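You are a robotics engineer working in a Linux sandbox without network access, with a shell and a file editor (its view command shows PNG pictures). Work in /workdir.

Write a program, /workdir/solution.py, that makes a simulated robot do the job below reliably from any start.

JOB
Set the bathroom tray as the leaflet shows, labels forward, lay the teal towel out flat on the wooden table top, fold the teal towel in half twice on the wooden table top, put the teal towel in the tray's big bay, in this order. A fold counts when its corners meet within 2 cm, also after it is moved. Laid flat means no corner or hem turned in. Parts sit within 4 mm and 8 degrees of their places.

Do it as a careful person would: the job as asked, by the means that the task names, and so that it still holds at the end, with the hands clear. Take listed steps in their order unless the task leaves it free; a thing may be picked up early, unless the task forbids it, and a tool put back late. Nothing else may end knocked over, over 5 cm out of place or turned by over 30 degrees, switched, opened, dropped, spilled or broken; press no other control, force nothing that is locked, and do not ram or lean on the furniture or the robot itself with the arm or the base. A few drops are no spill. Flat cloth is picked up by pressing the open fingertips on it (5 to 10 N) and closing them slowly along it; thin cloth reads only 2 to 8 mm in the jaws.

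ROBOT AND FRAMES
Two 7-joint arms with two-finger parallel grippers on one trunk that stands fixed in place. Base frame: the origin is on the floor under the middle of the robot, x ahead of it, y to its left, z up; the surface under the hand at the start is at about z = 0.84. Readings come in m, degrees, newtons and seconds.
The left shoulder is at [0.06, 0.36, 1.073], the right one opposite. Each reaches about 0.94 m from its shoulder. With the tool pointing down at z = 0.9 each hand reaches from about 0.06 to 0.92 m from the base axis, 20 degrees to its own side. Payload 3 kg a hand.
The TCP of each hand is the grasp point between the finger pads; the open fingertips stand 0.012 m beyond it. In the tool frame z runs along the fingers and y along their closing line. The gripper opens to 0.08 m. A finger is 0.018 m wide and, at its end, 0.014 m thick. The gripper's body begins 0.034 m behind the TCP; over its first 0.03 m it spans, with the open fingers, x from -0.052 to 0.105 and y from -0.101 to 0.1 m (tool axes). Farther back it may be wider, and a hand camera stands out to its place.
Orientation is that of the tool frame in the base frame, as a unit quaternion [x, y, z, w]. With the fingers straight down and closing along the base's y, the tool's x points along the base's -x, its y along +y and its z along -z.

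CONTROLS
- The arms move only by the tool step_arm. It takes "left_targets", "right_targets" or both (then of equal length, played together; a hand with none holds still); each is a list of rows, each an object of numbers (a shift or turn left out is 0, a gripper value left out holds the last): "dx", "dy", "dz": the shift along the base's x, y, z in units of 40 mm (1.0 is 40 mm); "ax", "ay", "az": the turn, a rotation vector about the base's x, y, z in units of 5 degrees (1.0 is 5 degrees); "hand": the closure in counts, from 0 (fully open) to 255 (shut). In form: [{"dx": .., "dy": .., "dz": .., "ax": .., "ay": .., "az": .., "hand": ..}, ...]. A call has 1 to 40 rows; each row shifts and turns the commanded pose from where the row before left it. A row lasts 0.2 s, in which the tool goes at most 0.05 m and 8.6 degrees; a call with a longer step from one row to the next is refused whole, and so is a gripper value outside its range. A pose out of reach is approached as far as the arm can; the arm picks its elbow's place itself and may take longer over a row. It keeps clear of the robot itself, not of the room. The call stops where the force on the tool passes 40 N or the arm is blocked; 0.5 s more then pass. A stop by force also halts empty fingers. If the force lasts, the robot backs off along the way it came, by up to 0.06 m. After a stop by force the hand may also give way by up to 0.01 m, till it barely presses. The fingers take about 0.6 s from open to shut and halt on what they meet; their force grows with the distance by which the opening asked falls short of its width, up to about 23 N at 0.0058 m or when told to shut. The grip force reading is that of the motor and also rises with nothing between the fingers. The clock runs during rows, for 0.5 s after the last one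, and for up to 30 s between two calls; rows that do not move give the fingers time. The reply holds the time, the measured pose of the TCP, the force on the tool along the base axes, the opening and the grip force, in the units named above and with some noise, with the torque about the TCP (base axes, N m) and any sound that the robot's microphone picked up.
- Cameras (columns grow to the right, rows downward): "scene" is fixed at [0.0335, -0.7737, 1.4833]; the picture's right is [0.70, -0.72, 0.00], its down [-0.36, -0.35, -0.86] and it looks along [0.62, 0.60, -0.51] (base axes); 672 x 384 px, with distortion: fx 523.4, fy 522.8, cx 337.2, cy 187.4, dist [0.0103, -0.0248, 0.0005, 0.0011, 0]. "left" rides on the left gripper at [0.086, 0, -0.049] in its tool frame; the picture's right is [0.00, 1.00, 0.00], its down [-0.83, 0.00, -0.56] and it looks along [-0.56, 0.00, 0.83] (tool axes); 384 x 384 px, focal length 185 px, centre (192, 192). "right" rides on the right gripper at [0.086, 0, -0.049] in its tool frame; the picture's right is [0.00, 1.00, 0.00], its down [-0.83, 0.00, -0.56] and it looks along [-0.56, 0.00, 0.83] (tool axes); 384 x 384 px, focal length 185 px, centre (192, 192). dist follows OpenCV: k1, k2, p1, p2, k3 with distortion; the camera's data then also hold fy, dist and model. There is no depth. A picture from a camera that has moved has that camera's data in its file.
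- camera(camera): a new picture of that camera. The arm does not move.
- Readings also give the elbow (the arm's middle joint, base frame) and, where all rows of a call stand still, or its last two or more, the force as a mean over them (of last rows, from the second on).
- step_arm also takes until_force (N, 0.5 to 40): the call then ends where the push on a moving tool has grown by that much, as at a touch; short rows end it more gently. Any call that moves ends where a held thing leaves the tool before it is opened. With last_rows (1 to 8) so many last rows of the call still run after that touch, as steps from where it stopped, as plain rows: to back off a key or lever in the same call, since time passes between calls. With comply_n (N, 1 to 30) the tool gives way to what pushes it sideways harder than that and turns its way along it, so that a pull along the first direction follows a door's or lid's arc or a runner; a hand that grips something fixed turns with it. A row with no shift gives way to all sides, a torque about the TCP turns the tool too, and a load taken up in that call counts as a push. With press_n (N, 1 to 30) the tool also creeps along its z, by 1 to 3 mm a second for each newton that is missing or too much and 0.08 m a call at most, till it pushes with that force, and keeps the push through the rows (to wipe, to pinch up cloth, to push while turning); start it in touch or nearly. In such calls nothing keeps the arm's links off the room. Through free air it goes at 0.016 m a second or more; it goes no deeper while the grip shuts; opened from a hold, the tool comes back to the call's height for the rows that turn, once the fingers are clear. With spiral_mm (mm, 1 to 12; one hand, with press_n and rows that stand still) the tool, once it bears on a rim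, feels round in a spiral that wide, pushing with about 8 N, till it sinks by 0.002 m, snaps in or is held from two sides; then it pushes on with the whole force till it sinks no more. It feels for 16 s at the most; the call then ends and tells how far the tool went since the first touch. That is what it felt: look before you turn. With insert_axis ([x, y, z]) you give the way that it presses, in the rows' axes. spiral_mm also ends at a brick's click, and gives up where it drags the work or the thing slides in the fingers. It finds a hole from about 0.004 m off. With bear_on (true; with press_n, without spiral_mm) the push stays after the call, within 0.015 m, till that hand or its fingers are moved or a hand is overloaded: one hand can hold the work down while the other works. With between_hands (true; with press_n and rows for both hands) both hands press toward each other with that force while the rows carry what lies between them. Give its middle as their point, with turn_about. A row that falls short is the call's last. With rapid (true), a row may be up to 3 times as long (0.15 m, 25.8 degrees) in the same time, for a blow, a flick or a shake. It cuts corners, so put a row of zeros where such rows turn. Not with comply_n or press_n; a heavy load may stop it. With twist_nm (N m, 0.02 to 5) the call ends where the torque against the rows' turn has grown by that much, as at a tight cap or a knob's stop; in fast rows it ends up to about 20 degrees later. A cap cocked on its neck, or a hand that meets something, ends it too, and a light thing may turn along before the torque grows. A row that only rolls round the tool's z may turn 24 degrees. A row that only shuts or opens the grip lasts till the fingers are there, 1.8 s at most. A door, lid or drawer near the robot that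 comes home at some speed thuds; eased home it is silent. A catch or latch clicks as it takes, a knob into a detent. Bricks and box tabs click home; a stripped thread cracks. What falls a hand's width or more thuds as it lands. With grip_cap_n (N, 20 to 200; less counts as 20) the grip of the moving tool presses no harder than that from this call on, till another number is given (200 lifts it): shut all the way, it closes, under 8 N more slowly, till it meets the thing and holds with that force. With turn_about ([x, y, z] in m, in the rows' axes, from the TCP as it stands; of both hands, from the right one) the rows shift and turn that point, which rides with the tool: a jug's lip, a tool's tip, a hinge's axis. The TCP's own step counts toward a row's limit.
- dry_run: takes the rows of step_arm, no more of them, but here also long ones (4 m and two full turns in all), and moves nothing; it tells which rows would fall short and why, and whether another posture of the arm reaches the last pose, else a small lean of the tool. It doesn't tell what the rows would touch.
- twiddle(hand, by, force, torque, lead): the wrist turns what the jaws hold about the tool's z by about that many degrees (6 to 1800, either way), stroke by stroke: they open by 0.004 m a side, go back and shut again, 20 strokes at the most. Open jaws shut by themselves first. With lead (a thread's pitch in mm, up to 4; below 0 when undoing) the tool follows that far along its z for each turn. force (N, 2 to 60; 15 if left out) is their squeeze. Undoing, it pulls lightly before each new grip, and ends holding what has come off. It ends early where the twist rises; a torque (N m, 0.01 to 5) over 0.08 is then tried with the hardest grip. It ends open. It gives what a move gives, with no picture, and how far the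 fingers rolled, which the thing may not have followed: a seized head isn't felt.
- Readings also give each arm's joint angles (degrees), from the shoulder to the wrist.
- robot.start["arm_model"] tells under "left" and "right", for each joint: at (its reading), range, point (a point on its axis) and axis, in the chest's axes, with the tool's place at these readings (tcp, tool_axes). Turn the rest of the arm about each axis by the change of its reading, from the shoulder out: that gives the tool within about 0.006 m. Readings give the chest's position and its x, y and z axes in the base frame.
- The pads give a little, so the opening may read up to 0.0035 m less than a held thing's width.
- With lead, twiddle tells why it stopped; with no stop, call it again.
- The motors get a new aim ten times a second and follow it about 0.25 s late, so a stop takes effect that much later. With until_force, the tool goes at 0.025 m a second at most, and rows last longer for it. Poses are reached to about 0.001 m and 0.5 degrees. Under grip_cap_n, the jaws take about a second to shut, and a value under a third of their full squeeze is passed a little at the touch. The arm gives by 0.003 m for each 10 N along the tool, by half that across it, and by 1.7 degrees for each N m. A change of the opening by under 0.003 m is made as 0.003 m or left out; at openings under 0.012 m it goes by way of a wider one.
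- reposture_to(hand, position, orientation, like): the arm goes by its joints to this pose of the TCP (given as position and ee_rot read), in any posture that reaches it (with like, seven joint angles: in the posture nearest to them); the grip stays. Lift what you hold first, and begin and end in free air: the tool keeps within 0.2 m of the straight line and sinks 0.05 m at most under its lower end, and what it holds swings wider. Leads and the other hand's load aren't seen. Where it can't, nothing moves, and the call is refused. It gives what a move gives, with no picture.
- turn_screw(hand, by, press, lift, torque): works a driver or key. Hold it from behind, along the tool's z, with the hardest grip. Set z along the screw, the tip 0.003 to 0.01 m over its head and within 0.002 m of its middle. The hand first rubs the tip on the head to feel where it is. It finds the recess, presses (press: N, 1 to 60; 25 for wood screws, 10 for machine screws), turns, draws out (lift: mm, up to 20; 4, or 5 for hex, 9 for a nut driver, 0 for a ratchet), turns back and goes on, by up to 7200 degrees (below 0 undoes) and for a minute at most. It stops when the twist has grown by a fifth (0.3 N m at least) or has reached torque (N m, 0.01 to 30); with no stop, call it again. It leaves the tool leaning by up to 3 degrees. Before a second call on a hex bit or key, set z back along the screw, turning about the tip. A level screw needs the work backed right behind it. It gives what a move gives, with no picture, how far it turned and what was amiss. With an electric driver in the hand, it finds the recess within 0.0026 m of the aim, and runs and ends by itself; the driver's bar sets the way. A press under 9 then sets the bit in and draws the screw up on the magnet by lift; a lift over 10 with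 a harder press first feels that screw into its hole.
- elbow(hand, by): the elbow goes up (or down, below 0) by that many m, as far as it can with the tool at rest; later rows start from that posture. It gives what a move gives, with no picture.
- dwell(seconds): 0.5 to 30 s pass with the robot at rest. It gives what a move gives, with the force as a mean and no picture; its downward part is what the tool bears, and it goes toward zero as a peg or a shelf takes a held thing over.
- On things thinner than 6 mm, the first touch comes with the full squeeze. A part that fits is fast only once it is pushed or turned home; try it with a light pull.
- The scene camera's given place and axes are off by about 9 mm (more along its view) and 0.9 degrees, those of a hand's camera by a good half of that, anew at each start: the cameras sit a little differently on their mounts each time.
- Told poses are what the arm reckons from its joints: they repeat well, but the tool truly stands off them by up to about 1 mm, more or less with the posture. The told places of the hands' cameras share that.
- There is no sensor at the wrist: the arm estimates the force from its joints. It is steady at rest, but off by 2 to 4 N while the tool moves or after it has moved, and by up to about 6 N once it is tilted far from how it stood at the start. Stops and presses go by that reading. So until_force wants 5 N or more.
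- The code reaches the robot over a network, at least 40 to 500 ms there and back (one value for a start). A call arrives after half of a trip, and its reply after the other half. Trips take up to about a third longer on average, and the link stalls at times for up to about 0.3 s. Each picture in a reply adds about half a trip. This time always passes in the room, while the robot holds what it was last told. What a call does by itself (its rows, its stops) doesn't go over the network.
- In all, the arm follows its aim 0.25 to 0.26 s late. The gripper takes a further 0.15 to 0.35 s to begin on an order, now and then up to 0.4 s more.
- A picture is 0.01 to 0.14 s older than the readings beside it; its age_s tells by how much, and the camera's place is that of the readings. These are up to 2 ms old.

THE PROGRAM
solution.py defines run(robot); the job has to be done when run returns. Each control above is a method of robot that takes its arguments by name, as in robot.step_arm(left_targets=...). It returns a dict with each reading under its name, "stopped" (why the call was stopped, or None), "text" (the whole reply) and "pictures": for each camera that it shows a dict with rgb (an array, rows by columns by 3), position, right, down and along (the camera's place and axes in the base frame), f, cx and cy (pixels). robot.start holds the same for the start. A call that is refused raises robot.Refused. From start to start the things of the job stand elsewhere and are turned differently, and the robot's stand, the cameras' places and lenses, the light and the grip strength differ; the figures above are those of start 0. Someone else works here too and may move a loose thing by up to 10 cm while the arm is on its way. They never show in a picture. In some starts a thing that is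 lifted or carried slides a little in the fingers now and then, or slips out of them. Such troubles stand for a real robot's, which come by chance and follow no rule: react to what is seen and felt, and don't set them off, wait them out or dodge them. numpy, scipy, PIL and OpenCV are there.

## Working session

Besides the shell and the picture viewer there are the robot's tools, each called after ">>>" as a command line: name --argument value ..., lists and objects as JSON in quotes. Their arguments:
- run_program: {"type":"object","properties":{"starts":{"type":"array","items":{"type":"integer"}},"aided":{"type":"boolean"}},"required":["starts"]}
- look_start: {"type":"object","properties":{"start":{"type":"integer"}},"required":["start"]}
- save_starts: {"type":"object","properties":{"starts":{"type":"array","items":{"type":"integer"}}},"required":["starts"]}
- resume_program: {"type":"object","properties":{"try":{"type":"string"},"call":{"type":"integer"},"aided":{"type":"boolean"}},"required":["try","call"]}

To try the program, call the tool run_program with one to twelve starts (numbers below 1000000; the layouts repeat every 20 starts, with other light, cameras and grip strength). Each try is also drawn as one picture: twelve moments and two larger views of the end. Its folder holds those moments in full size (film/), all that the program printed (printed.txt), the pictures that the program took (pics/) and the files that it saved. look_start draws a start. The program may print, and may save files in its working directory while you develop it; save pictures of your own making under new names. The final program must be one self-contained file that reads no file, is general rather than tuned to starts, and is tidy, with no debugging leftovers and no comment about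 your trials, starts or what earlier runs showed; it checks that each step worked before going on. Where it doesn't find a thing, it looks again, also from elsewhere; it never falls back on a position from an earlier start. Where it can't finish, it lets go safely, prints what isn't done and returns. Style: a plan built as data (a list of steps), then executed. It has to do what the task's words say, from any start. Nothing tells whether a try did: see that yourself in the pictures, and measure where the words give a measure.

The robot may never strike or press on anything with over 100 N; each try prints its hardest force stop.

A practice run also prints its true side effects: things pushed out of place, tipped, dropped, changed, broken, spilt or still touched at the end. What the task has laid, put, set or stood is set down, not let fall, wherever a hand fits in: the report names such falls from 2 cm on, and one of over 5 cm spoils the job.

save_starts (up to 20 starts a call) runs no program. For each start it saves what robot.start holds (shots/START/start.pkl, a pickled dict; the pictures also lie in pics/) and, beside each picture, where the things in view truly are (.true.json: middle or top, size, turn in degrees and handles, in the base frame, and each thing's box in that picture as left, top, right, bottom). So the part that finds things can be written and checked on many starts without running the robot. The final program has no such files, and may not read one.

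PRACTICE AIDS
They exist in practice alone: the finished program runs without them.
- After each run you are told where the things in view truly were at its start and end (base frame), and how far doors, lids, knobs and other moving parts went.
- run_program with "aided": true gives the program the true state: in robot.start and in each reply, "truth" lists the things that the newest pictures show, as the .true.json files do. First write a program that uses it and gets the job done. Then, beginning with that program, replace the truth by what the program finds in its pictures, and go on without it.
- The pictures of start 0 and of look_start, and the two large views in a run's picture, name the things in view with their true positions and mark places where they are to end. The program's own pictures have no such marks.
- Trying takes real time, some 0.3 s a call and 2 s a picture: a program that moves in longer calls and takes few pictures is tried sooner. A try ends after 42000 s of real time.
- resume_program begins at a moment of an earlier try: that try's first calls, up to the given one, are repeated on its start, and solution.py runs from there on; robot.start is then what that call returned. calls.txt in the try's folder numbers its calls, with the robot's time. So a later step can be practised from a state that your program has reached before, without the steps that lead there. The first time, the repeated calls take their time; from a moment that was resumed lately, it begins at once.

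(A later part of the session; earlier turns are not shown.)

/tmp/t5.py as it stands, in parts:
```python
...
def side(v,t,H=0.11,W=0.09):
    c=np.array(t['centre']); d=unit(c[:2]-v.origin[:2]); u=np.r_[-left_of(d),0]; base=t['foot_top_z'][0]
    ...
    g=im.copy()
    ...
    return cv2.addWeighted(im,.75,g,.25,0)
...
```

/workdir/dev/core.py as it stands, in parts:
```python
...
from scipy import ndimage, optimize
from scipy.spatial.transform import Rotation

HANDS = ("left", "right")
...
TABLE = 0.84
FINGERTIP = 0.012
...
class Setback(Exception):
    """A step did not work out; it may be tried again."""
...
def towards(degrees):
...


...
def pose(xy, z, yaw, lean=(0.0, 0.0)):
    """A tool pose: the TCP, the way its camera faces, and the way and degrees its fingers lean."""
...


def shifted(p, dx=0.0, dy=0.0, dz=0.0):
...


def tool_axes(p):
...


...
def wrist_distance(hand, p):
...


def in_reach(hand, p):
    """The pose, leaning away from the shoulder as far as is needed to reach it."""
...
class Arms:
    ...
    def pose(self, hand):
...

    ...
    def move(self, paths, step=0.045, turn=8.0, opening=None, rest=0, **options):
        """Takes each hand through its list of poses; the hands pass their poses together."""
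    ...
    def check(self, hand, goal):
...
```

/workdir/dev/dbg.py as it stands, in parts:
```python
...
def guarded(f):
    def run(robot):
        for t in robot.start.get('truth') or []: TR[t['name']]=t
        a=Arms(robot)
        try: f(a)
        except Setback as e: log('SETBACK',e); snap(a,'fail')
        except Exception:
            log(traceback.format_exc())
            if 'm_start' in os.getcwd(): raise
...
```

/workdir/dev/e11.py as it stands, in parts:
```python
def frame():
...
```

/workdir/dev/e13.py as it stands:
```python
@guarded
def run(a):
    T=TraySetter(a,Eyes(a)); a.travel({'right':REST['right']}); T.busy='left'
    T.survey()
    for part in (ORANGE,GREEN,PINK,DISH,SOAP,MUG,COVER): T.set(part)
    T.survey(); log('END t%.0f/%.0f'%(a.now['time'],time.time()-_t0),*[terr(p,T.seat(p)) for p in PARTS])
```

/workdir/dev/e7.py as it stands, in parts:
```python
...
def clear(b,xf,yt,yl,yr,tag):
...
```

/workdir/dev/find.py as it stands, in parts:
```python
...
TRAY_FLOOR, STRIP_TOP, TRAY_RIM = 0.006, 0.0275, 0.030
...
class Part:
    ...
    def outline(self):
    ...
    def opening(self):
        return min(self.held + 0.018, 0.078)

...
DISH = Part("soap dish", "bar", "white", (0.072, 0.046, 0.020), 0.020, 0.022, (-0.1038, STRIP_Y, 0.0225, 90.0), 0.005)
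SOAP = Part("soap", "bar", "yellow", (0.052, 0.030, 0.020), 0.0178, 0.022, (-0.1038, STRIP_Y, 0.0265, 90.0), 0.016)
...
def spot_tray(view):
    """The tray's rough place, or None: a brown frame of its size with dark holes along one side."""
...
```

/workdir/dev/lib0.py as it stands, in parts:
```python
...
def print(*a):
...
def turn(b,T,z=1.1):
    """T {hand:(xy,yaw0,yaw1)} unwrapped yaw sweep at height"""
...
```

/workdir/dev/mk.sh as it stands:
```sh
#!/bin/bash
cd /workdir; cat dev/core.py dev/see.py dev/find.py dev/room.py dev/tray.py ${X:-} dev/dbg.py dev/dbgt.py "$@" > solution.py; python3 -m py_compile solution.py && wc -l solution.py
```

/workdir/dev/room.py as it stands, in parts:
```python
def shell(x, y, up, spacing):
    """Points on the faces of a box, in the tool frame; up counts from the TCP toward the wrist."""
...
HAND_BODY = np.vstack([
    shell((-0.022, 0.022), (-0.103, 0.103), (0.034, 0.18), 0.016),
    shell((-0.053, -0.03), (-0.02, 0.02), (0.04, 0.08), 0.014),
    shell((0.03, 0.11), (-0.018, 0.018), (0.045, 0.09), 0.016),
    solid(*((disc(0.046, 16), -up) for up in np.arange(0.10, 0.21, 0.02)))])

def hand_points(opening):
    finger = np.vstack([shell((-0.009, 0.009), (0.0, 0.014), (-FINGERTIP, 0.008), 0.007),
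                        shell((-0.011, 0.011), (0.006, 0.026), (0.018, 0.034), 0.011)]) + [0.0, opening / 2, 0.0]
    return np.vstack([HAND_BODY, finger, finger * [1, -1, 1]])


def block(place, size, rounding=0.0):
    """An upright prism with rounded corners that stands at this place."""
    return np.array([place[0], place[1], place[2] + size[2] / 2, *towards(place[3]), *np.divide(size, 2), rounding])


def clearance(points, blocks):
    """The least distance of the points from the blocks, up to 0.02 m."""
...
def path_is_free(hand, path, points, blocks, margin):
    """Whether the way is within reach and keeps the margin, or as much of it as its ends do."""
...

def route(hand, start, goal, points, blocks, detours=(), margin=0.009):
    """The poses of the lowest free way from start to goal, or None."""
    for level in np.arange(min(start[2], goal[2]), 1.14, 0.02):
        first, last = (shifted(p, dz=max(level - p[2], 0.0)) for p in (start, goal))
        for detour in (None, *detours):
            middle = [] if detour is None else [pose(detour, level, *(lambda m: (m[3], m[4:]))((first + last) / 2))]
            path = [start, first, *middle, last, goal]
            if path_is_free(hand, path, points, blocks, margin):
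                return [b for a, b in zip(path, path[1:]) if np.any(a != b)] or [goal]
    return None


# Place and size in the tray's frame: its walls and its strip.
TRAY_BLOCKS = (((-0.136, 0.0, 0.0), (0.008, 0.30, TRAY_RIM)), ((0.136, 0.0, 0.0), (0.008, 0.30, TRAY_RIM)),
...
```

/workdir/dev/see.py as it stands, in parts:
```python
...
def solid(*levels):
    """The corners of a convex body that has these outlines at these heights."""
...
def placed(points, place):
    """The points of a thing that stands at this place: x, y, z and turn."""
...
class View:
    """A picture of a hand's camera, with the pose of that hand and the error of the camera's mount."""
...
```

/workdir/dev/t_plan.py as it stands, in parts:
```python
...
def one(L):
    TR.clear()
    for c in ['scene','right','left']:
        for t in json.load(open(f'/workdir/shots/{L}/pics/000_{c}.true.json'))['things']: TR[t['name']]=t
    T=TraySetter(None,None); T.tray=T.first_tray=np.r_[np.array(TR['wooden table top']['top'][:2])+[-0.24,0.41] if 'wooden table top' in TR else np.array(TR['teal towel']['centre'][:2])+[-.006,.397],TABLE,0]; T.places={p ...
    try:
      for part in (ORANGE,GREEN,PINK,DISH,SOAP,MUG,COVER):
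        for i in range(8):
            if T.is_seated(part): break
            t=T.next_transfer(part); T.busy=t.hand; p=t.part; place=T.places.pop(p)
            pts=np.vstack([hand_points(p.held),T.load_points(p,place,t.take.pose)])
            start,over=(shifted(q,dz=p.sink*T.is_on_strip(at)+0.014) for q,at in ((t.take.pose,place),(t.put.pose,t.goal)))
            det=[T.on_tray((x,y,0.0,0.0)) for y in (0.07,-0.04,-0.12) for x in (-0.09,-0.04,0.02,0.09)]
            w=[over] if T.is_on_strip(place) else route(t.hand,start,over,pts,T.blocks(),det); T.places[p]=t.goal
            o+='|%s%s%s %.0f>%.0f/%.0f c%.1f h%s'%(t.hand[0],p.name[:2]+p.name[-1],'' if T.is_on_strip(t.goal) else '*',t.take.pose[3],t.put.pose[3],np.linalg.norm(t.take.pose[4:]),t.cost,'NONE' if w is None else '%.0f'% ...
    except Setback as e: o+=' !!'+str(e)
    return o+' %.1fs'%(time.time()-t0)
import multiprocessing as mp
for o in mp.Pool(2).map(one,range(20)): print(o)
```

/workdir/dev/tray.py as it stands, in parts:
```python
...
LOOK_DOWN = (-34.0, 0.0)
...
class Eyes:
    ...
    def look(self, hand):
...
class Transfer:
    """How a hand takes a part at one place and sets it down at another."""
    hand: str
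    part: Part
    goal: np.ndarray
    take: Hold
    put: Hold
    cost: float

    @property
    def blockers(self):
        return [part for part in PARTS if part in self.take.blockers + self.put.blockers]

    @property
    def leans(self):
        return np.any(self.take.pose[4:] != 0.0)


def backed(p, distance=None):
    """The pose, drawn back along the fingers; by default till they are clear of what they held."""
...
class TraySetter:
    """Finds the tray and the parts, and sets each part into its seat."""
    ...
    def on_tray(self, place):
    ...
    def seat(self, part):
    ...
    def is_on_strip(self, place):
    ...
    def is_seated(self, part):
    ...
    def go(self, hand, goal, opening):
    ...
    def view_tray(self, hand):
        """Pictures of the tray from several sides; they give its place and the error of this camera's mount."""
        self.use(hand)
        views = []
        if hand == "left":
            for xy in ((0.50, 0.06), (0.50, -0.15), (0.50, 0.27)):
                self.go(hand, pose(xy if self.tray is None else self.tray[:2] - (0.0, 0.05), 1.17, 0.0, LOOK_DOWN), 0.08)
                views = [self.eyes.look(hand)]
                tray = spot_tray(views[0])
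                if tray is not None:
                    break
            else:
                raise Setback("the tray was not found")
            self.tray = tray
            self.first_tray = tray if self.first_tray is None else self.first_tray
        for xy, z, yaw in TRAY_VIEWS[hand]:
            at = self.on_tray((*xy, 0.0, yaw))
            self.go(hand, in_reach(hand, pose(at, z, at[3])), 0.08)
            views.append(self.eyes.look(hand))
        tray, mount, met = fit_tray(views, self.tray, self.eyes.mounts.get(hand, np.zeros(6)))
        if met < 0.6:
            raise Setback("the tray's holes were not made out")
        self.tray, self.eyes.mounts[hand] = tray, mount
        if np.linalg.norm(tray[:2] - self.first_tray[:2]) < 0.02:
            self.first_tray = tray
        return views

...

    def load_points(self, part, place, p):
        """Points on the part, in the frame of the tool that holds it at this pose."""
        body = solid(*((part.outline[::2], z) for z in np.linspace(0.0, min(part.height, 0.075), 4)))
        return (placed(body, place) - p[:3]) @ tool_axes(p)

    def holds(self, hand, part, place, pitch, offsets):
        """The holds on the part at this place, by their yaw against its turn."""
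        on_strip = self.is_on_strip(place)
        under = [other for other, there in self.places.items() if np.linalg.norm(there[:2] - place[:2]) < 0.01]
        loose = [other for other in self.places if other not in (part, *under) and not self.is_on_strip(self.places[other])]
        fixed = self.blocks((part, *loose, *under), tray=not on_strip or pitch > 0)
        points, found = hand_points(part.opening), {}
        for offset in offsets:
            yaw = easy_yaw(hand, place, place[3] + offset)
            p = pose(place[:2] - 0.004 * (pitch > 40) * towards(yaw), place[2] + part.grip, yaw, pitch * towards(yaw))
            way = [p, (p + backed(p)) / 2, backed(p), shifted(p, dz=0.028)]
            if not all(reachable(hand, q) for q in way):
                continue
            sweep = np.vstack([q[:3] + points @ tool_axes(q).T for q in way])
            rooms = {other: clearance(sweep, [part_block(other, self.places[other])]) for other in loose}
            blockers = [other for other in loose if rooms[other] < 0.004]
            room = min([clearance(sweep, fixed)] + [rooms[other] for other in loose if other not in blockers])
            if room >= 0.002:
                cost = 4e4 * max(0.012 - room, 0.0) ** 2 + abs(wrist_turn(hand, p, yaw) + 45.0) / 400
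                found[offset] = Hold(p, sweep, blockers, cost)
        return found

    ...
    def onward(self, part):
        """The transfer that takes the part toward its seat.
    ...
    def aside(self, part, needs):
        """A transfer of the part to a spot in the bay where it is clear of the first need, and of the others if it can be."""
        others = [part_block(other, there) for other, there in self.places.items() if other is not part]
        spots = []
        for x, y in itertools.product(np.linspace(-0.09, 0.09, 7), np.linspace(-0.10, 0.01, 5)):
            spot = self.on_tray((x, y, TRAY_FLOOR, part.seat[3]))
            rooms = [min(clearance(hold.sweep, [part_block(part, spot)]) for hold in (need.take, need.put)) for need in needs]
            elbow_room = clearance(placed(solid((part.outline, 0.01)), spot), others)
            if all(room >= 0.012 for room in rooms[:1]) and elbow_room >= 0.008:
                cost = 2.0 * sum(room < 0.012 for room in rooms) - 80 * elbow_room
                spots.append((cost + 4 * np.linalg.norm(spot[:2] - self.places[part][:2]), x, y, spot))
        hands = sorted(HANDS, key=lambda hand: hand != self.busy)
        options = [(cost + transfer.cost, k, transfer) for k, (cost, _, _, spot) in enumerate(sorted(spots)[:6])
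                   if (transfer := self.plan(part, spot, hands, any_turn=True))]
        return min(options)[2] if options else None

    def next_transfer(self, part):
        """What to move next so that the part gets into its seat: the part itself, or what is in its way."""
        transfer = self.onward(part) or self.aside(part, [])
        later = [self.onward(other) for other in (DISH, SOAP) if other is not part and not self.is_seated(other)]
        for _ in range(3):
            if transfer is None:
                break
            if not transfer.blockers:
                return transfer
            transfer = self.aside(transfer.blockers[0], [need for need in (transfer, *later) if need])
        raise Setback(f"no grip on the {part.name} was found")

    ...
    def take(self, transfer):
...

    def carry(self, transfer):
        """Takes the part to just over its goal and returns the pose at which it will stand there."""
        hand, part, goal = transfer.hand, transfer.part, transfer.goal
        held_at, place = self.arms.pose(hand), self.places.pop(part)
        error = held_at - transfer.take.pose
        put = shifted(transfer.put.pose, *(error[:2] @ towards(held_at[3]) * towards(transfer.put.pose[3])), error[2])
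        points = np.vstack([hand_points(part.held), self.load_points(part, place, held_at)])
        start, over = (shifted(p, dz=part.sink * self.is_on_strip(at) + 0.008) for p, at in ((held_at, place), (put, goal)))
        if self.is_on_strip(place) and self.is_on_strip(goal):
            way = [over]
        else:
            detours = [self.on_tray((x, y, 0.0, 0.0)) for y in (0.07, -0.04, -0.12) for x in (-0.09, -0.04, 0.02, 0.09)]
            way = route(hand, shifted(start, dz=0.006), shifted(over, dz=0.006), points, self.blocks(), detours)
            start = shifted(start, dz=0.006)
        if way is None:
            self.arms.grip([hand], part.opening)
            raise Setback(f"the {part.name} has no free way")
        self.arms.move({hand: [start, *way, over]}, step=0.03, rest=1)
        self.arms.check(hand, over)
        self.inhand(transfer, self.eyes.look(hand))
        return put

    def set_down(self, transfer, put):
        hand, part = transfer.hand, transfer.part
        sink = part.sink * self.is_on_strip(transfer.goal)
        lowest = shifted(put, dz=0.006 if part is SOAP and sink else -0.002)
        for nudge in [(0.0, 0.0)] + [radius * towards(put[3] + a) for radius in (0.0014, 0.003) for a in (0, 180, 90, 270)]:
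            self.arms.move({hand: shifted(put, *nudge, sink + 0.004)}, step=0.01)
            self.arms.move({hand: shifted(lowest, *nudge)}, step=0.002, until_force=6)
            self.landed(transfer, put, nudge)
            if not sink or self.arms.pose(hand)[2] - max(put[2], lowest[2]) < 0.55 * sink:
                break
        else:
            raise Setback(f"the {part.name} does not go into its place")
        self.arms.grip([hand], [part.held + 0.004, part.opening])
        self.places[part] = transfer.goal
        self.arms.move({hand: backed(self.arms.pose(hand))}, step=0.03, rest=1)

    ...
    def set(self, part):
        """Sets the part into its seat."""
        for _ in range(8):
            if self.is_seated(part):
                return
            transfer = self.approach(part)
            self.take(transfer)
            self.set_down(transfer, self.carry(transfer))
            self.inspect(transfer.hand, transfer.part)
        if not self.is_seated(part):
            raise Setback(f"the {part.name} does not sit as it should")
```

```bash
cd /workdir; python3 - <<'E'
s=open('dev/room.py').read()
a=s.index('def hand_points'); b=s.index('def block(')
s=s[:a]+'''def hand_points(*openings):
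    """Points on the hand with its fingers at these openings, in the tool frame."""
    finger = np.vstack([shell((-0.009, 0.009), (0.0, 0.014), (-FINGERTIP, 0.008), 0.007),
                        shell((-0.011, 0.011), (0.006, 0.026), (0.018, 0.034), 0.011)])
    return np.vstack([HAND_BODY] + [(finger + [0.0, opening / 2, 0.0]) * [1, side, 1] for opening in openings for side in (1, -1)])


'''+s[b:]
a=s.index('def route(');b=s.index('# Place and size in the tray')
s=s[:a]+'''def bends(start, goal, load, blocks, stops):
    """The stops on the shortest level way on which the load, given by points about its place, keeps clear."""
    nodes = np.vstack([start, stops, goal])
    lengths = np.zeros((len(nodes), len(nodes)))
    for (i, a), (j, b) in itertools.combinations(enumerate(nodes), 2):
        length = np.linalg.norm(b - a)
        line = np.c_[np.linspace(a, b, math.ceil(length / 0.01) + 1), np.zeros(math.ceil(length / 0.01) + 1)]
        room = clearance((line[:, None] + load).reshape(-1, 3), blocks)
        lengths[i, j] = (room >= 0.0045) * (length + 0.02 + 10.0 * max(0.012 - room, 0.0))
    before = csgraph.dijkstra(lengths, directed=False, indices=0, return_predecessors=True)[1]
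    way, node = [], before[-1]
    while node > 0:
        way, node = [nodes[node]] + way, before[node]
    return way


def route(hand, start, goal, points, blocks, load=None, stops=None):
    """The poses of the lowest free way from start to goal, or None. A load is carried round things by way of the stops."""
    for level in np.arange(min(start[2], goal[2]), 1.14, 0.02):
        first, last = (shifted(p, dz=max(level - p[2], 0.0)) for p in (start, goal))
        middle = [] if load is None else bends(first[:2], last[:2], load + [0.0, 0.0, level], blocks, stops)
        middle = [np.r_[xy, level, between[3:]] for xy, between in zip(middle, np.linspace(first, last, len(middle) + 2)[1:])]
        path = [start, first, *middle, last, goal]
        if path_is_free(hand, path, points, blocks, 0.009 if load is None else 0.004):
            return [b for a, b in zip(path, path[1:]) if np.any(a != b)] or [goal]
    return None


'''+s[b:]
open('dev/room.py','w').write(s)
s=open('dev/core.py').read().replace("from scipy.spatial","from scipy.sparse import csgraph\nfrom scipy.spatial"); open('dev/core.py','w').write(s)
s=open('dev/find.py').read().replace("return min(self.held + 0.018, 0.078)","return self.held + (0.018 if self.height > 0.05 else 0.014)"); open('dev/find.py','w').write(s)

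s=open('dev/tray.py').read()
s=s.replace('''    put: Hold
    cost: float
''','''    put: Hold
    cost: float
    slides: bool = False
''')
s=s.replace('''    @property
    def leans(self):
        return np.any(self.take.pose[4:] != 0.0)
''','''    @property
    def opening(self):
        return 0.0 if self.slides else self.part.opening
''')
s=s.replace('''    def holds(self, hand, part, place, pitch, offsets):
        """The holds on the part at this place, by their yaw against its turn."""''','''    def holds(self, hand, part, place, pitch, offsets, on_top=False):
        """The holds on the part at this place, by their yaw against its turn; on its top, the fingers are shut."""''')
s=s.replace('''        points, found = hand_points(part.opening), {}
''','''        points, found = hand_points(0.0) if on_top else hand_points(part.held, part.opening), {}
        z = place[2] + (part.top + FINGERTIP if on_top else part.grip)
''').replace("towards(yaw), place[2] + part.grip, yaw, pitch","towards(yaw), z, yaw, pitch").replace("if room >= 0.002:","if room >= 0.003:")
a=s.index('    def next_transfer'); b=s.index('    # Doing')
s=s[:a]+'''    def slide(self, part):
        """A slide that frees a flat part from beside a wall, or None."""
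        place, options = self.places[part], []
        hand = min(HANDS, key=lambda hand: hand != self.busy)
        offsets = (0, 180) if part.kind == "bar" else range(0, 360, 45)
        body, blocks = solid((part.outline, 0.01)), self.blocks([part])
        takes = self.holds(hand, part, place, 0, range(0, 360, 30), on_top=True)
        for distance, angle in itertools.product((0.015, 0.03), range(0, 360, 45)):
            goal = place + [*(distance * towards(self.tray[3] + angle)), 0.0, 0.0]
            if min(clearance(placed(body, place + share * (goal - place)), blocks) for share in (0.5, 1.0)) < 0.002:
                continue
            grips = self.holds(hand, part, goal, 0, offsets).values()
            for (offset, put), grip in itertools.product(self.holds(hand, part, goal, 0, takes, on_top=True).items(), grips):
                cost = sum(hold.cost + 3.0 * len(hold.blockers) for hold in (takes[offset], put, grip)) + 20 * distance
                options.append(Transfer(hand, part, goal, takes[offset], put, cost, slides=True))
        return min(options, key=lambda option: option.cost, default=None)

    def next_transfer(self, part):
        """What to move next so that the part gets into its seat: the part itself, or what is in its way."""
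        later = [self.onward(other) for other in (DISH, SOAP) if other is not part and not self.is_seated(other)]
        transfer, moved = self.onward(part) or self.aside(part, []), part
        for _ in range(3):
            if transfer is None and moved.height < 0.05:
                transfer = self.slide(moved)
            if transfer is None:
                break
            if not transfer.blockers:
                return transfer
            moved = transfer.blockers[0]
            transfer = self.aside(moved, [need for need in (transfer, *later) if need])
        raise Setback(f"no grip on the {part.name} was found")

    def way(self, transfer, take, put):
        """The poses by which the part, held at the first pose, comes to just over the second, or None."""
        part, place = transfer.part, self.places[transfer.part]
        start, over = (shifted(p, dz=part.sink * self.is_on_strip(at) + 0.008) for p, at in ((take, place), (put, transfer.goal)))
        if self.is_on_strip(place) and self.is_on_strip(transfer.goal):
            return [start, over]
        load = placed(solid(*((part.outline[::2], z) for z in (0.0, min(part.height, 0.07)))), place) - take[:3]
        stops = np.array([self.on_tray((x, y, 0.0, 0.0))[:2] for x in np.linspace(-0.135, 0.135, 7) for y in (0.08, 0.02, -0.045, -0.11)])
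        points = np.vstack([hand_points(part.held), load @ tool_axes(take)])
        way = route(transfer.hand, shifted(start, dz=0.004), shifted(over, dz=0.006), points, self.blocks([part]), load, stops)
        return way and [shifted(start, dz=0.004), *way, over]

'''+s[b:]
a=s.index('    def load_points'); b=s.index('    def holds')
s=s[:a]+s[b:]
a=s.index('    def carry'); b=s.index('    def set_down')
s=s[:a]+'''    def carry(self, transfer):
        """Takes the part to just over its goal and returns the pose at which it will stand there."""
        hand, part, held_at = transfer.hand, transfer.part, self.arms.pose(transfer.hand)
        error = held_at - transfer.take.pose
        put = shifted(transfer.put.pose, *(error[:2] @ towards(held_at[3]) * towards(transfer.put.pose[3])), error[2])
        way = self.way(transfer, held_at, put)
        if way is None:
            self.arms.grip([hand], part.opening)
            raise Setback(f"the {part.name} has no free way")
        del self.places[part]
        self.arms.move({hand: way}, step=0.03, rest=1)
        self.arms.check(hand, way[-1])
        self.inhand(transfer, self.eyes.look(hand))
        return put

    def drag(self, transfer):
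        """Slides the part along under the shut fingertips."""
        hand, at = transfer.hand, transfer.take.pose
        self.arms.move({hand: shifted(at, dz=0.008)}, step=0.03, opening=0.0, rest=2)
        self.arms.move({hand: shifted(at, dz=-0.005)}, step=0.002, until_force=6)
        self.arms.move({hand: self.arms.pose(hand) + transfer.put.pose - at}, step=0.005, press_n=6)
        self.places[transfer.part] = transfer.goal
        self.arms.move({hand: backed(transfer.put.pose)}, step=0.03)
        self.arms.grip([hand], transfer.part.opening)

'''+s[b:]
s=s.replace('''            self.take(transfer)
            self.set_down(transfer, self.carry(transfer))
''','''            if transfer.slides:
                self.drag(transfer)
            else:
                self.take(transfer)
                self.set_down(transfer, self.carry(transfer))
''')
s=s.replace('''    @property
    def opening(self):
        return 0.0 if self.slides else self.part.opening
''','')
open('dev/tray.py','w').write(s)
s=open('dev/find.py').read().replace('''    @property
    def held(self):''','''    @property
    def top(self):
        """The height of the middle of its upper side."""
        return 0.004 if self is DISH else self.height

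    @property
    def held(self):'''); open('dev/find.py','w').write(s)
s=open('dev/t_plan.py').read()
a=s.index("; place=T.places.pop(p)"); b=s.index("            o+='|")
s=s[:a]+"\n            w=[t.put.pose] if t.slides else T.way(t,t.take.pose,t.put.pose); T.places[p]=t.goal\n"+s[b:].replace("else '*'","else '~' if t.slides else '*'")
open('dev/t_plan.py','w').write(s)
E
dev/mk.sh dev/e13.py && OMP_NUM_THREADS=1 python3 dev/t_plan.py
```

```text
1154 solution.py
0 |lore -75>-105/0 c0.7 h41|lmug* -75>-75/0 c0.0 h38|lore 45>45/45 c2.9 h35|lgre -50>-15/0 c0.5 h98|lgre -15>-15/25 c1.3 h35|lpie 65>30/0 c2.6 h41|lpie 15>30/0 c0.6 h35|rsoh -10>90/0 c2.5 h58|rsop 78>90/0 c1.1 h56|rmug 45>45/0 c0.2 h41|rmur~ 90>90/0 c0.6 h18|rmur 135>135/0 c0.4 h102 7.4s
1 |lore 16>-105/0 c1.3 h92 !!no grip on the orange bottle was found 1.6s
2 |lore -75>-105/0 c0.7 h41|lmug* -58>-60/0 c0.1 h58|lore 45>45/45 c3.0 h35|lgre -50>-15/0 c0.6 h98|lgre -15>-15/25 c1.4 h35|lpie 65>30/0 c2.6 h41|lpie 15>30/0 c0.7 h35|rsoh -10>90/0 c2.5 h58|rsop 78>90/0 c1.1 h56|rmug 45>45/0 c0.2 h41|rmur~ 90>90/0 c0.6 h18|rmur 135>135/0 c0.4 h102 6.6s
3 |lore -13>-105/0 c1.1 h52|lore 15>15/50 c5.2 h35|lgre -144>45/0 c1.1 h98|lgre -15>-15/25 c1.4 h35|lpie 5>-15/0 c0.7 h41|lmug* -75>-75/0 c0.0 h20|rsoh 170>90/0 c2.4 h58|rsop 78>90/0 c1.1 h56|rmug 45>45/0 c0.2 h41|rmur~ 75>75/0 c1.0 h18|rmur 30>30/0 c0.5 h102 7.9s
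4 |lore -75>-105/0 c0.7 h41|lore 15>15/50 c5.2 h35|lgre -53>-15/0 c0.6 h92|lgre -15>-15/25 c1.4 h35|lpie 5>-15/0 c0.7 h41|lmug* -75>-75/0 c0.0 h20|rsoh 170>90/0 c2.4 h58|rsop 30>90/0 c0.4 h56|rmug 45>45/0 c0.2 h41|rmur 158>150/0 c0.4 h102 5.0s
5 |lore -75>-105/0 c0.7 h41|lore 15>15/50 c5.2 h35|lgre -121>45/0 c0.9 h52|lgre -15>-15/25 c1.4 h35|lpie 5>-15/0 c0.7 h41|lmug* -77>-75/0 c0.0 h20|rsoh 170>90/0 c2.4 h58|rsop 78>90/0 c1.1 h56|rmug 45>45/0 c0.2 h41|rmur~ 90>90/0 c0.6 h18|rmur 135>135/0 c0.4 h102 6.5s
6 |lore -75>-105/0 c0.7 h41|lore 30>30/45 c4.6 h35|lgre -72>-15/0 c0.6 h98|lgre -15>-15/25 c1.4 h35|lpie -216>30/0 c1.5 h52|rsoh 170>90/0 c2.4 h78|rsop 125>90/0 c0.3 h56|rmug 126>135/0 c0.2 h41|rmur~ 90>90/0 c0.6 h18|rmur 135>135/0 c0.4 h102 5.5s
7 |lore -75>-105/0 c0.7 h41|lmug* -90>-90/0 c0.0 h38|lore 30>30/50 c2.4 h35|lgre -159>45/0 c1.2 h98|lgre -15>-15/25 c1.4 h35|lpie -79>-15/0 c0.7 h41|rsoh -10>90/0 c2.4 h58|rsop 78>90/0 c1.1 h56|rmug 45>45/0 c0.2 h41|rmur~ 60>60/0 c0.6 h18|rmur 45>45/0 c0.3 h102 6.0s
8 |lore -75>-105/0 c0.7 h41|lore 15>15/50 c5.2 h35|lgre 7>-105/0 c1.4 h98|lgre -15>-15/25 c1.4 h35|lpie 5>-15/0 c0.7 h41|lmug* -75>-75/0 c0.0 h20|rsoh 170>90/0 c2.4 h58|rsop 78>90/0 c1.2 h56|rmug 120>135/0 c0.2 h58|rmur~ 90>90/0 c0.6 h18|rmur 135>135/0 c0.4 h102 6.6s
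9 |lore 4>-105/0 c1.2 h41|lore 15>15/50 c5.1 h35|lgre -68>-15/0 c0.6 h98|lgre -15>-15/25 c1.4 h35|lpie -94>-15/0 c0.7 h112|lmug* -76>-75/0 c0.0 h20|rsoh 170>90/0 c2.4 h58|rsop 162>90/0 c0.6 h56|rmug 45>45/0 c0.2 h41|rmur~ 90>90/0 c0.6 h18|rmur 45>45/0 c0.4 h102 5.9s
10 |lore -174>45/0 c1.2 h52|lmug* -44>-45/0 c0.1 h58|lore 30>30/45 c4.3 h35|lgre 62>-15/0 c0.9 h41|lgre -15>-15/25 c1.3 h35|lpie -122>30/0 c1.0 h41|rsoh 170>90/0 c2.4 h58|rsop 25>90/0 c0.4 h56|rmug 135>135/0 c0.2 h58|rmur~ 90>90/0 c0.6 h18|rmur 135>135/0 c0.3 h102 6.9s
11 |lore -75>-105/0 c0.7 h41|lmug* -65>-75/0 c0.1 h38|lore 30>30/50 c2.4 h35|lgre -90>45/0 c0.7 h52|lgre -15>-15/25 c1.4 h35|lpie 51>30/0 c1.5 h41|rsoh 170>90/0 c2.4 h58|rsop 57>90/0 c1.7 h56|rmug 45>45/0 c0.2 h41|rmur 64>45/0 c0.2 h102 5.2s
12 |lore -75>-105/0 c0.7 h98|lmug* -105>-105/0 c0.1 h20|lore 30>30/50 c2.6 h35|lgre -69>45/0 c0.7 h98|lgre -15>-15/25 c1.4 h35|lpie -96>30/0 c0.8 h52|rsoh 170>90/0 c2.4 h58|rsop 78>90/0 c1.1 h56|rmug 45>45/0 c0.2 h41|rmur~ 90>90/0 c0.6 h18|rmur 45>45/0 c0.4 h102 8.0s
13 |lore -63>-15/0 c0.6 h52|lmug* -82>-90/0 c0.1 h38|lore 45>45/45 c2.9 h35|lgre -50>-15/0 c0.6 h98|lgre -15>-15/25 c1.4 h35|lpie 50>30/0 c0.8 h41|lsoh~ -37>-37/0 c0.8 h0|rsoh -7>90/0 c0.6 h41|rsop~ 92>92/0 c0.6 h16|rsop 92>90/0 c0.0 h56|rmug 45>45/0 c0.2 h41|rmur 60>45/0 c0.2 h102 5.7s
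14 |lore -76>45/0 c0.7 h52|lmug* -75>-75/0 c0.2 h20|lore 30>30/45 c4.4 h35|lgre 24>45/0 c0.6 h41|lgre -15>-15/25 c1.4 h35|lpie 5>-15/0 c0.6 h98|lmug* -75>-75/0 c0.0 h20|rsoh 170>90/0 c2.4 h58|rsop 164>90/0 c1.1 h56|rmug 135>135/0 c0.2 h58|rmur 102>135/0 c0.2 h102 6.3s
15 |lore -75>-105/0 c0.7 h41|lgre* -74>-75/0 c0.3 h38|lore 15>15/50 c5.2 h35|lgre -105>-105/0 c0.7 h98|lgre -15>-15/25 c1.4 h35|lpie 5>-15/0 c0.7 h41|lmug* -75>-75/0 c0.0 h20|rsoh 170>90/0 c2.4 h58|rsop 78>90/0 c1.1 h56|rmug 45>45/0 c0.2 h41|rmur~ 90>90/0 c0.6 h18|rmur 135>135/0 c0.4 h102 6.5s
16 |lore -75>-105/0 c0.7 h41|lmug* -120>-120/0 c0.1 h38|lore 30>30/50 c2.4 h35|lgre -152>30/0 c1.2 h98|lgre -15>-15/25 c1.4 h35|lpie 65>30/0 c2.6 h41|lpie 15>30/0 c0.7 h35|rsoh -10>90/0 c2.5 h58|rsop 78>90/0 c1.1 h56|rmug 45>45/0 c0.2 h41|rmur~ 90>90/0 c0.6 h18|rmur 45>45/0 c0.4 h102 6.1s
17 |lore -27>-15/0 c0.5 h52|lore 15>15/50 c5.1 h35|lgre 51>-15/0 c0.9 h41|lgre -15>-15/25 c1.3 h35|lpie 5>-15/0 c0.6 h41|lmug* -75>-75/0 c0.0 h20|rsoh 170>90/0 c2.4 h58|rsop 6>90/0 c0.5 h56|rmug 45>45/0 c0.2 h41|rmur 147>135/0 c1.0 h102 4.6s
18 |lore -37>-15/0 c0.5 h52|lore 30>30/50 c2.3 h35|lgre -8>-105/0 c1.1 h52|lgre -15>-15/25 c1.3 h35|lpie 5>-15/0 c0.6 h41|lmug* -70>-75/0 c0.0 h20|rsoh 170>90/0 c2.4 h58|rsop 78>90/0 c1.2 h56|rmug 135>135/0 c0.2 h58|rmur~ 90>90/0 c0.6 h18|rmur 135>135/0 c0.3 h102 5.1s
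19 |lore -75>-105/0 c0.7 h98|lore 15>15/50 c5.1 h35|lgre -104>45/0 c0.8 h52|lgre -15>-15/25 c1.3 h35|lpie 5>-15/0 c0.6 h41|lmug* -73>-75/0 c0.0 h20|rsoh 170>90/0 c2.4 h58|rsop 78>90/0 c1.1 h56|rmug 45>45/0 c0.2 h41|rmur~ 90>90/0 c0.6 h18|rmur 135>135/0 c0.4 h102 5.5s
```

```bash
cd /workdir; python3 - <<'E'
s=open('dev/room.py').read()
a=s.index('        middle = [] if load is None'); b=s.index('    return None\n\n\n# Place')
s=s[:a]+'''        ways = [[]]
        if load is not None:
            ways = [bends(first[:2], last[:2], load + [0.0, 0.0, level], blocks, stops)]
            ways += sorted(stops[:, None], key=lambda way: np.linalg.norm(way - [start[:2], goal[:2]], axis=1).sum())[:10]
        for way in ways:
            middle = [np.r_[xy, level, between[3:]] for xy, between in zip(way, np.linspace(first, last, len(way) + 2)[1:])]
            path = [start, first, *middle, last, goal]
            if path_is_free(hand, path, points, blocks, 0.009 if load is None else 0.004):
                return [b for a, b in zip(path, path[1:]) if np.any(a != b)] or [goal]
'''+s[b:]
open('dev/room.py','w').write(s)
s=open('dev/t_plan.py').read().replace("range(20)","[int(a) for a in sys.argv[1:]] or range(20)"); open('dev/t_plan.py','w').write(s)
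E
dev/mk.sh dev/e13.py; cat > /tmp/t19.py <<'E'
import sys; sys.argv=['x','1']
exec(open('/workdir/dev/t_plan.py').read().split('import multiprocessing')[0])
nt=TraySetter.aside
def dbg(s,part,needs):
    r=nt(s,part,needs); print('aside',part.name,[(n.part.name,n.take.pose[3:].round(),[b.name for b in n.blockers],round(n.cost,1)) for n in needs],r and (r.goal-s.tray,[b.name for b in r.blockers])); return r
TraySetter.aside=dbg
print(one(1))
E
python3 /tmp/t19.py;  OMP_NUM_THREADS=1 python3 dev/t_plan.py 0 3 9 12 19 14
```

```text
1158 solution.py
aside mug [('orange bottle', array([30., 43., 25.]), ['mug'], np.float64(5.4)), ('soap dish', array([-10.,   0.,  -0.]), ['mug'], np.float64(5.5)), ('soap', array([78.,  0.,  0.]), ['mug'], np.float64(4.1))] None
1 |lore 16>-105/0 c1.3 h92 !!no grip on the orange bottle was found 1.4s
0 |lore -75>-105/0 c0.7 h41|lmug* -75>-75/0 c0.0 h38|lore 45>45/45 c2.9 h35|lgre -50>-15/0 c0.5 h41|lgre -15>-15/25 c1.3 h35|lpie 65>30/0 c2.6 h41|lpie 15>30/0 c0.6 h35|rsoh -10>90/0 c2.5 h41|rsop 78>90/0 c1.1 h56|rmug 45>45/0 c0.2 h41|rmur~ 90>90/0 c0.6 h18|rmur 135>135/0 c0.4 h102 8.5s
3 |lore -13>-105/0 c1.1 h52|lore 15>15/50 c5.2 h35|lgre -144>45/0 c1.1 h98|lgre -15>-15/25 c1.4 h35|lpie 5>-15/0 c0.7 h41|lmug* -75>-75/0 c0.0 h20|rsoh 170>90/0 c2.4 h41|rsop 78>90/0 c1.1 h56|rmug 45>45/0 c0.2 h41|rmur~ 75>75/0 c1.0 h18|rmur 30>30/0 c0.5 h102 7.9s
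9 |lore 4>-105/0 c1.2 h41|lore 15>15/50 c5.1 h35|lgre -68>-15/0 c0.6 h41|lgre -15>-15/25 c1.4 h35|lpie -94>-15/0 c0.7 h52|lmug* -76>-75/0 c0.0 h20|rsoh 170>90/0 c2.4 h41|rsop 162>90/0 c0.6 h56|rmug 45>45/0 c0.2 h41|rmur~ 90>90/0 c0.6 h18|rmur 45>45/0 c0.4 h102 5.6s
12 |lore -75>-105/0 c0.7 h98|lmug* -105>-105/0 c0.1 h20|lore 30>30/50 c2.6 h35|lgre -69>45/0 c0.7 h41|lgre -15>-15/25 c1.4 h35|lpie -96>30/0 c0.8 h52|rsoh 170>90/0 c2.4 h41|rsop 78>90/0 c1.1 h56|rmug 45>45/0 c0.2 h41|rmur~ 90>90/0 c0.6 h18|rmur 45>45/0 c0.4 h102 7.0s
19 |lore -75>-105/0 c0.7 h98|lore 15>15/50 c5.1 h35|lgre -104>45/0 c0.8 h52|lgre -15>-15/25 c1.3 h35|lpie 5>-15/0 c0.6 h41|lmug* -73>-75/0 c0.0 h20|rsoh 170>90/0 c2.4 h41|rsop 78>90/0 c1.1 h56|rmug 45>45/0 c0.2 h41|rmur~ 90>90/0 c0.6 h18|rmur 135>135/0 c0.4 h102 6.1s
14 |lore -76>45/0 c0.7 h52|lmug* -75>-75/0 c0.2 h20|lore 30>30/45 c4.4 h35|lgre 24>45/0 c0.6 h41|lgre -15>-15/25 c1.4 h35|lpie 5>-15/0 c0.6 h98|lmug* -75>-75/0 c0.0 h20|rsoh 170>90/0 c2.4 h41|rsop 164>90/0 c1.1 h56|rmug 135>135/0 c0.2 h41|rmur 102>135/0 c0.2 h102 6.2s
```

```bash
cd /workdir; python3 - <<'E'
s=open('dev/tray.py').read()
s=s.replace('''np.linspace(-0.10, 0.01, 5)):
            spot = self.on_tray((x, y, TRAY_FLOOR, part.seat[3]))
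''','''(-0.19, *np.linspace(-0.10, 0.01, 5))):
            spot = self.on_tray((x, y, TRAY_FLOOR * (y > -0.15), part.seat[3]))
''').replace("cost = 2.0 * sum(room < 0.012 for room in rooms) - 80 * elbow_room","cost = 2.0 * sum(room < 0.012 for room in rooms) + 2.5 * (y < -0.15) - 80 * elbow_room").replace("to a spot in the bay where","to a spot in or beside the bay where")
open('dev/tray.py','w').write(s)
E
dev/mk.sh dev/e13.py; OMP_NUM_THREADS=1 python3 dev/t_plan.py 1; python3 dev/mock.py 0; tail -20 /tmp/m_start0/log.txt
```

```text
1158 solution.py
1 |lore 16>-105/0 c1.3 h92|lmug* -51>-60/0 c0.2 h34|lore 30>30/50 c2.4 h35|lgre -4>-105/0 c1.1 h41|lgre -15>-15/25 c1.4 h35|lpie -107>30/0 c0.9 h41|rsoh 170>90/0 c2.4 h41|rsop 78>90/0 c1.1 h56|rmug 45>45/0 c0.2 h52|rmur~ 90>90/0 c0.6 h18|rmur 135>135/0 c0.4 h102 7.3s
mock ok, sim time 2
SETBACK the left hand has no free way
```

```bash
cd /workdir; sed -i 's/np.arange(min(start\[2\], goal\[2\]), 1.14, 0.02)/np.arange(min(start[2], goal[2]), max(start[2], goal[2], 1.12) + 0.02, 0.02)/' dev/room.py; sed -i "s/except Setback as e: log('SETBACK',e); snap(a,'fail')/except Setback as e: log('SETBACK',e,[f.name+':%d'%f.lineno for f in traceback.extract_tb(e.__traceback__)][2:],a.pose('left'),a.pose('right')); snap(a,'fail')/" dev/dbg.py; dev/mk.sh dev/e13.py; python3 dev/mock.py 0; tail -20 /tmp/m_start0/log.txt
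```

```text
1158 solution.py
mock ok, sim time 2
SETBACK the left hand has no free way ['survey:877', 'g:1139', 'view_tray:854', 'go:844'] [0.5, 0.06, 1.17, 0.0, -34.0, 0.0] [0.34, -0.5, 1.18, 10.0, 0.0, 0.0]
```

```bash
cd /workdir; cat > /tmp/t20.py <<'E'
exec(open('/workdir/dev/t_plan.py').read().split('def one')[0])
T=TraySetter(None,None); T.tray=T.first_tray=np.r_[.555,.11,TABLE,0]
a=pose((.5,.06),1.17,0,LOOK_DOWN); b=pose((.515,.11),1.08,0)
print(wrist_distance('left',a),wrist_distance('left',b),route('left',a,b,hand_points(.08),T.blocks()))
import pickle
p=pickle.load(open('/tmp/m_start0/p001.pkl','rb')); print(spot_tray(View(p,p['tcp'],p['axes'],p['width'],np.zeros(6))))
E
python3 /tmp/t20.py
```

```text
0.6346370749223369 0.4813451951661613 [array([0.515, 0.11 , 1.08 , 0.   , 0.   , 0.   ])]
None
```

```bash
cd /workdir; python3 - <<'E'
s=open('dev/tray.py').read()
s=s.replace("self.go(hand, pose(xy if self.tray is None else self.tray[:2] - (0.0, 0.05), 1.17, 0.0, LOOK_DOWN), 0.08)","self.go(hand, in_reach(hand, pose(xy if self.tray is None else self.tray[:2] - (0.0, 0.05), 1.17, 0.0, LOOK_DOWN)), 0.08)")
open('dev/tray.py','w').write(s)
E
dev/mk.sh dev/e13.py; python3 dev/mock.py 0; tail -20 /tmp/m_start0/log.txt
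```

```text
1158 solution.py
mock ok, sim time 14
tray left [0.5572, 0.0918, 0.84, -0.951] [-0.002, -0.0001, -0.0027, -0.0158, -0.0355, -0.0002]
   fit (1 -20 0) -6 True
 p5 loc orange bottle (1 -20 0) -6
   fit (3 -18 0) 23 False
 p5 loc green bottle (3 -18 0) 23
   fit (1 -19 0) 0 True
 p5 loc pink bottle (1 -19 0) 0
 p5 loc mug (2 -14 0)
 p5 loc soap (2 -15 0) -1
 p5 loc soap dish (-2 -18 0) -2
 p5 loc mug cover (-1 -17 0)
   fit (1 -20 0) -6 True
 p6 loc orange bottle (1 -20 0) -6
t11 TRANSFER left orange bottle cost 0.7 yaw -81->-106 lean 0 to (26 99 6)
SETBACK the orange bottle is not in the fingers ['set:1081', 'g:1139', 'take:1020'] [0.641, -0.0154, 0.938, -81.0, 0.0, 0.0] [0.34, -0.5, 1.18, 10.0, 0.0, 0.0]
```

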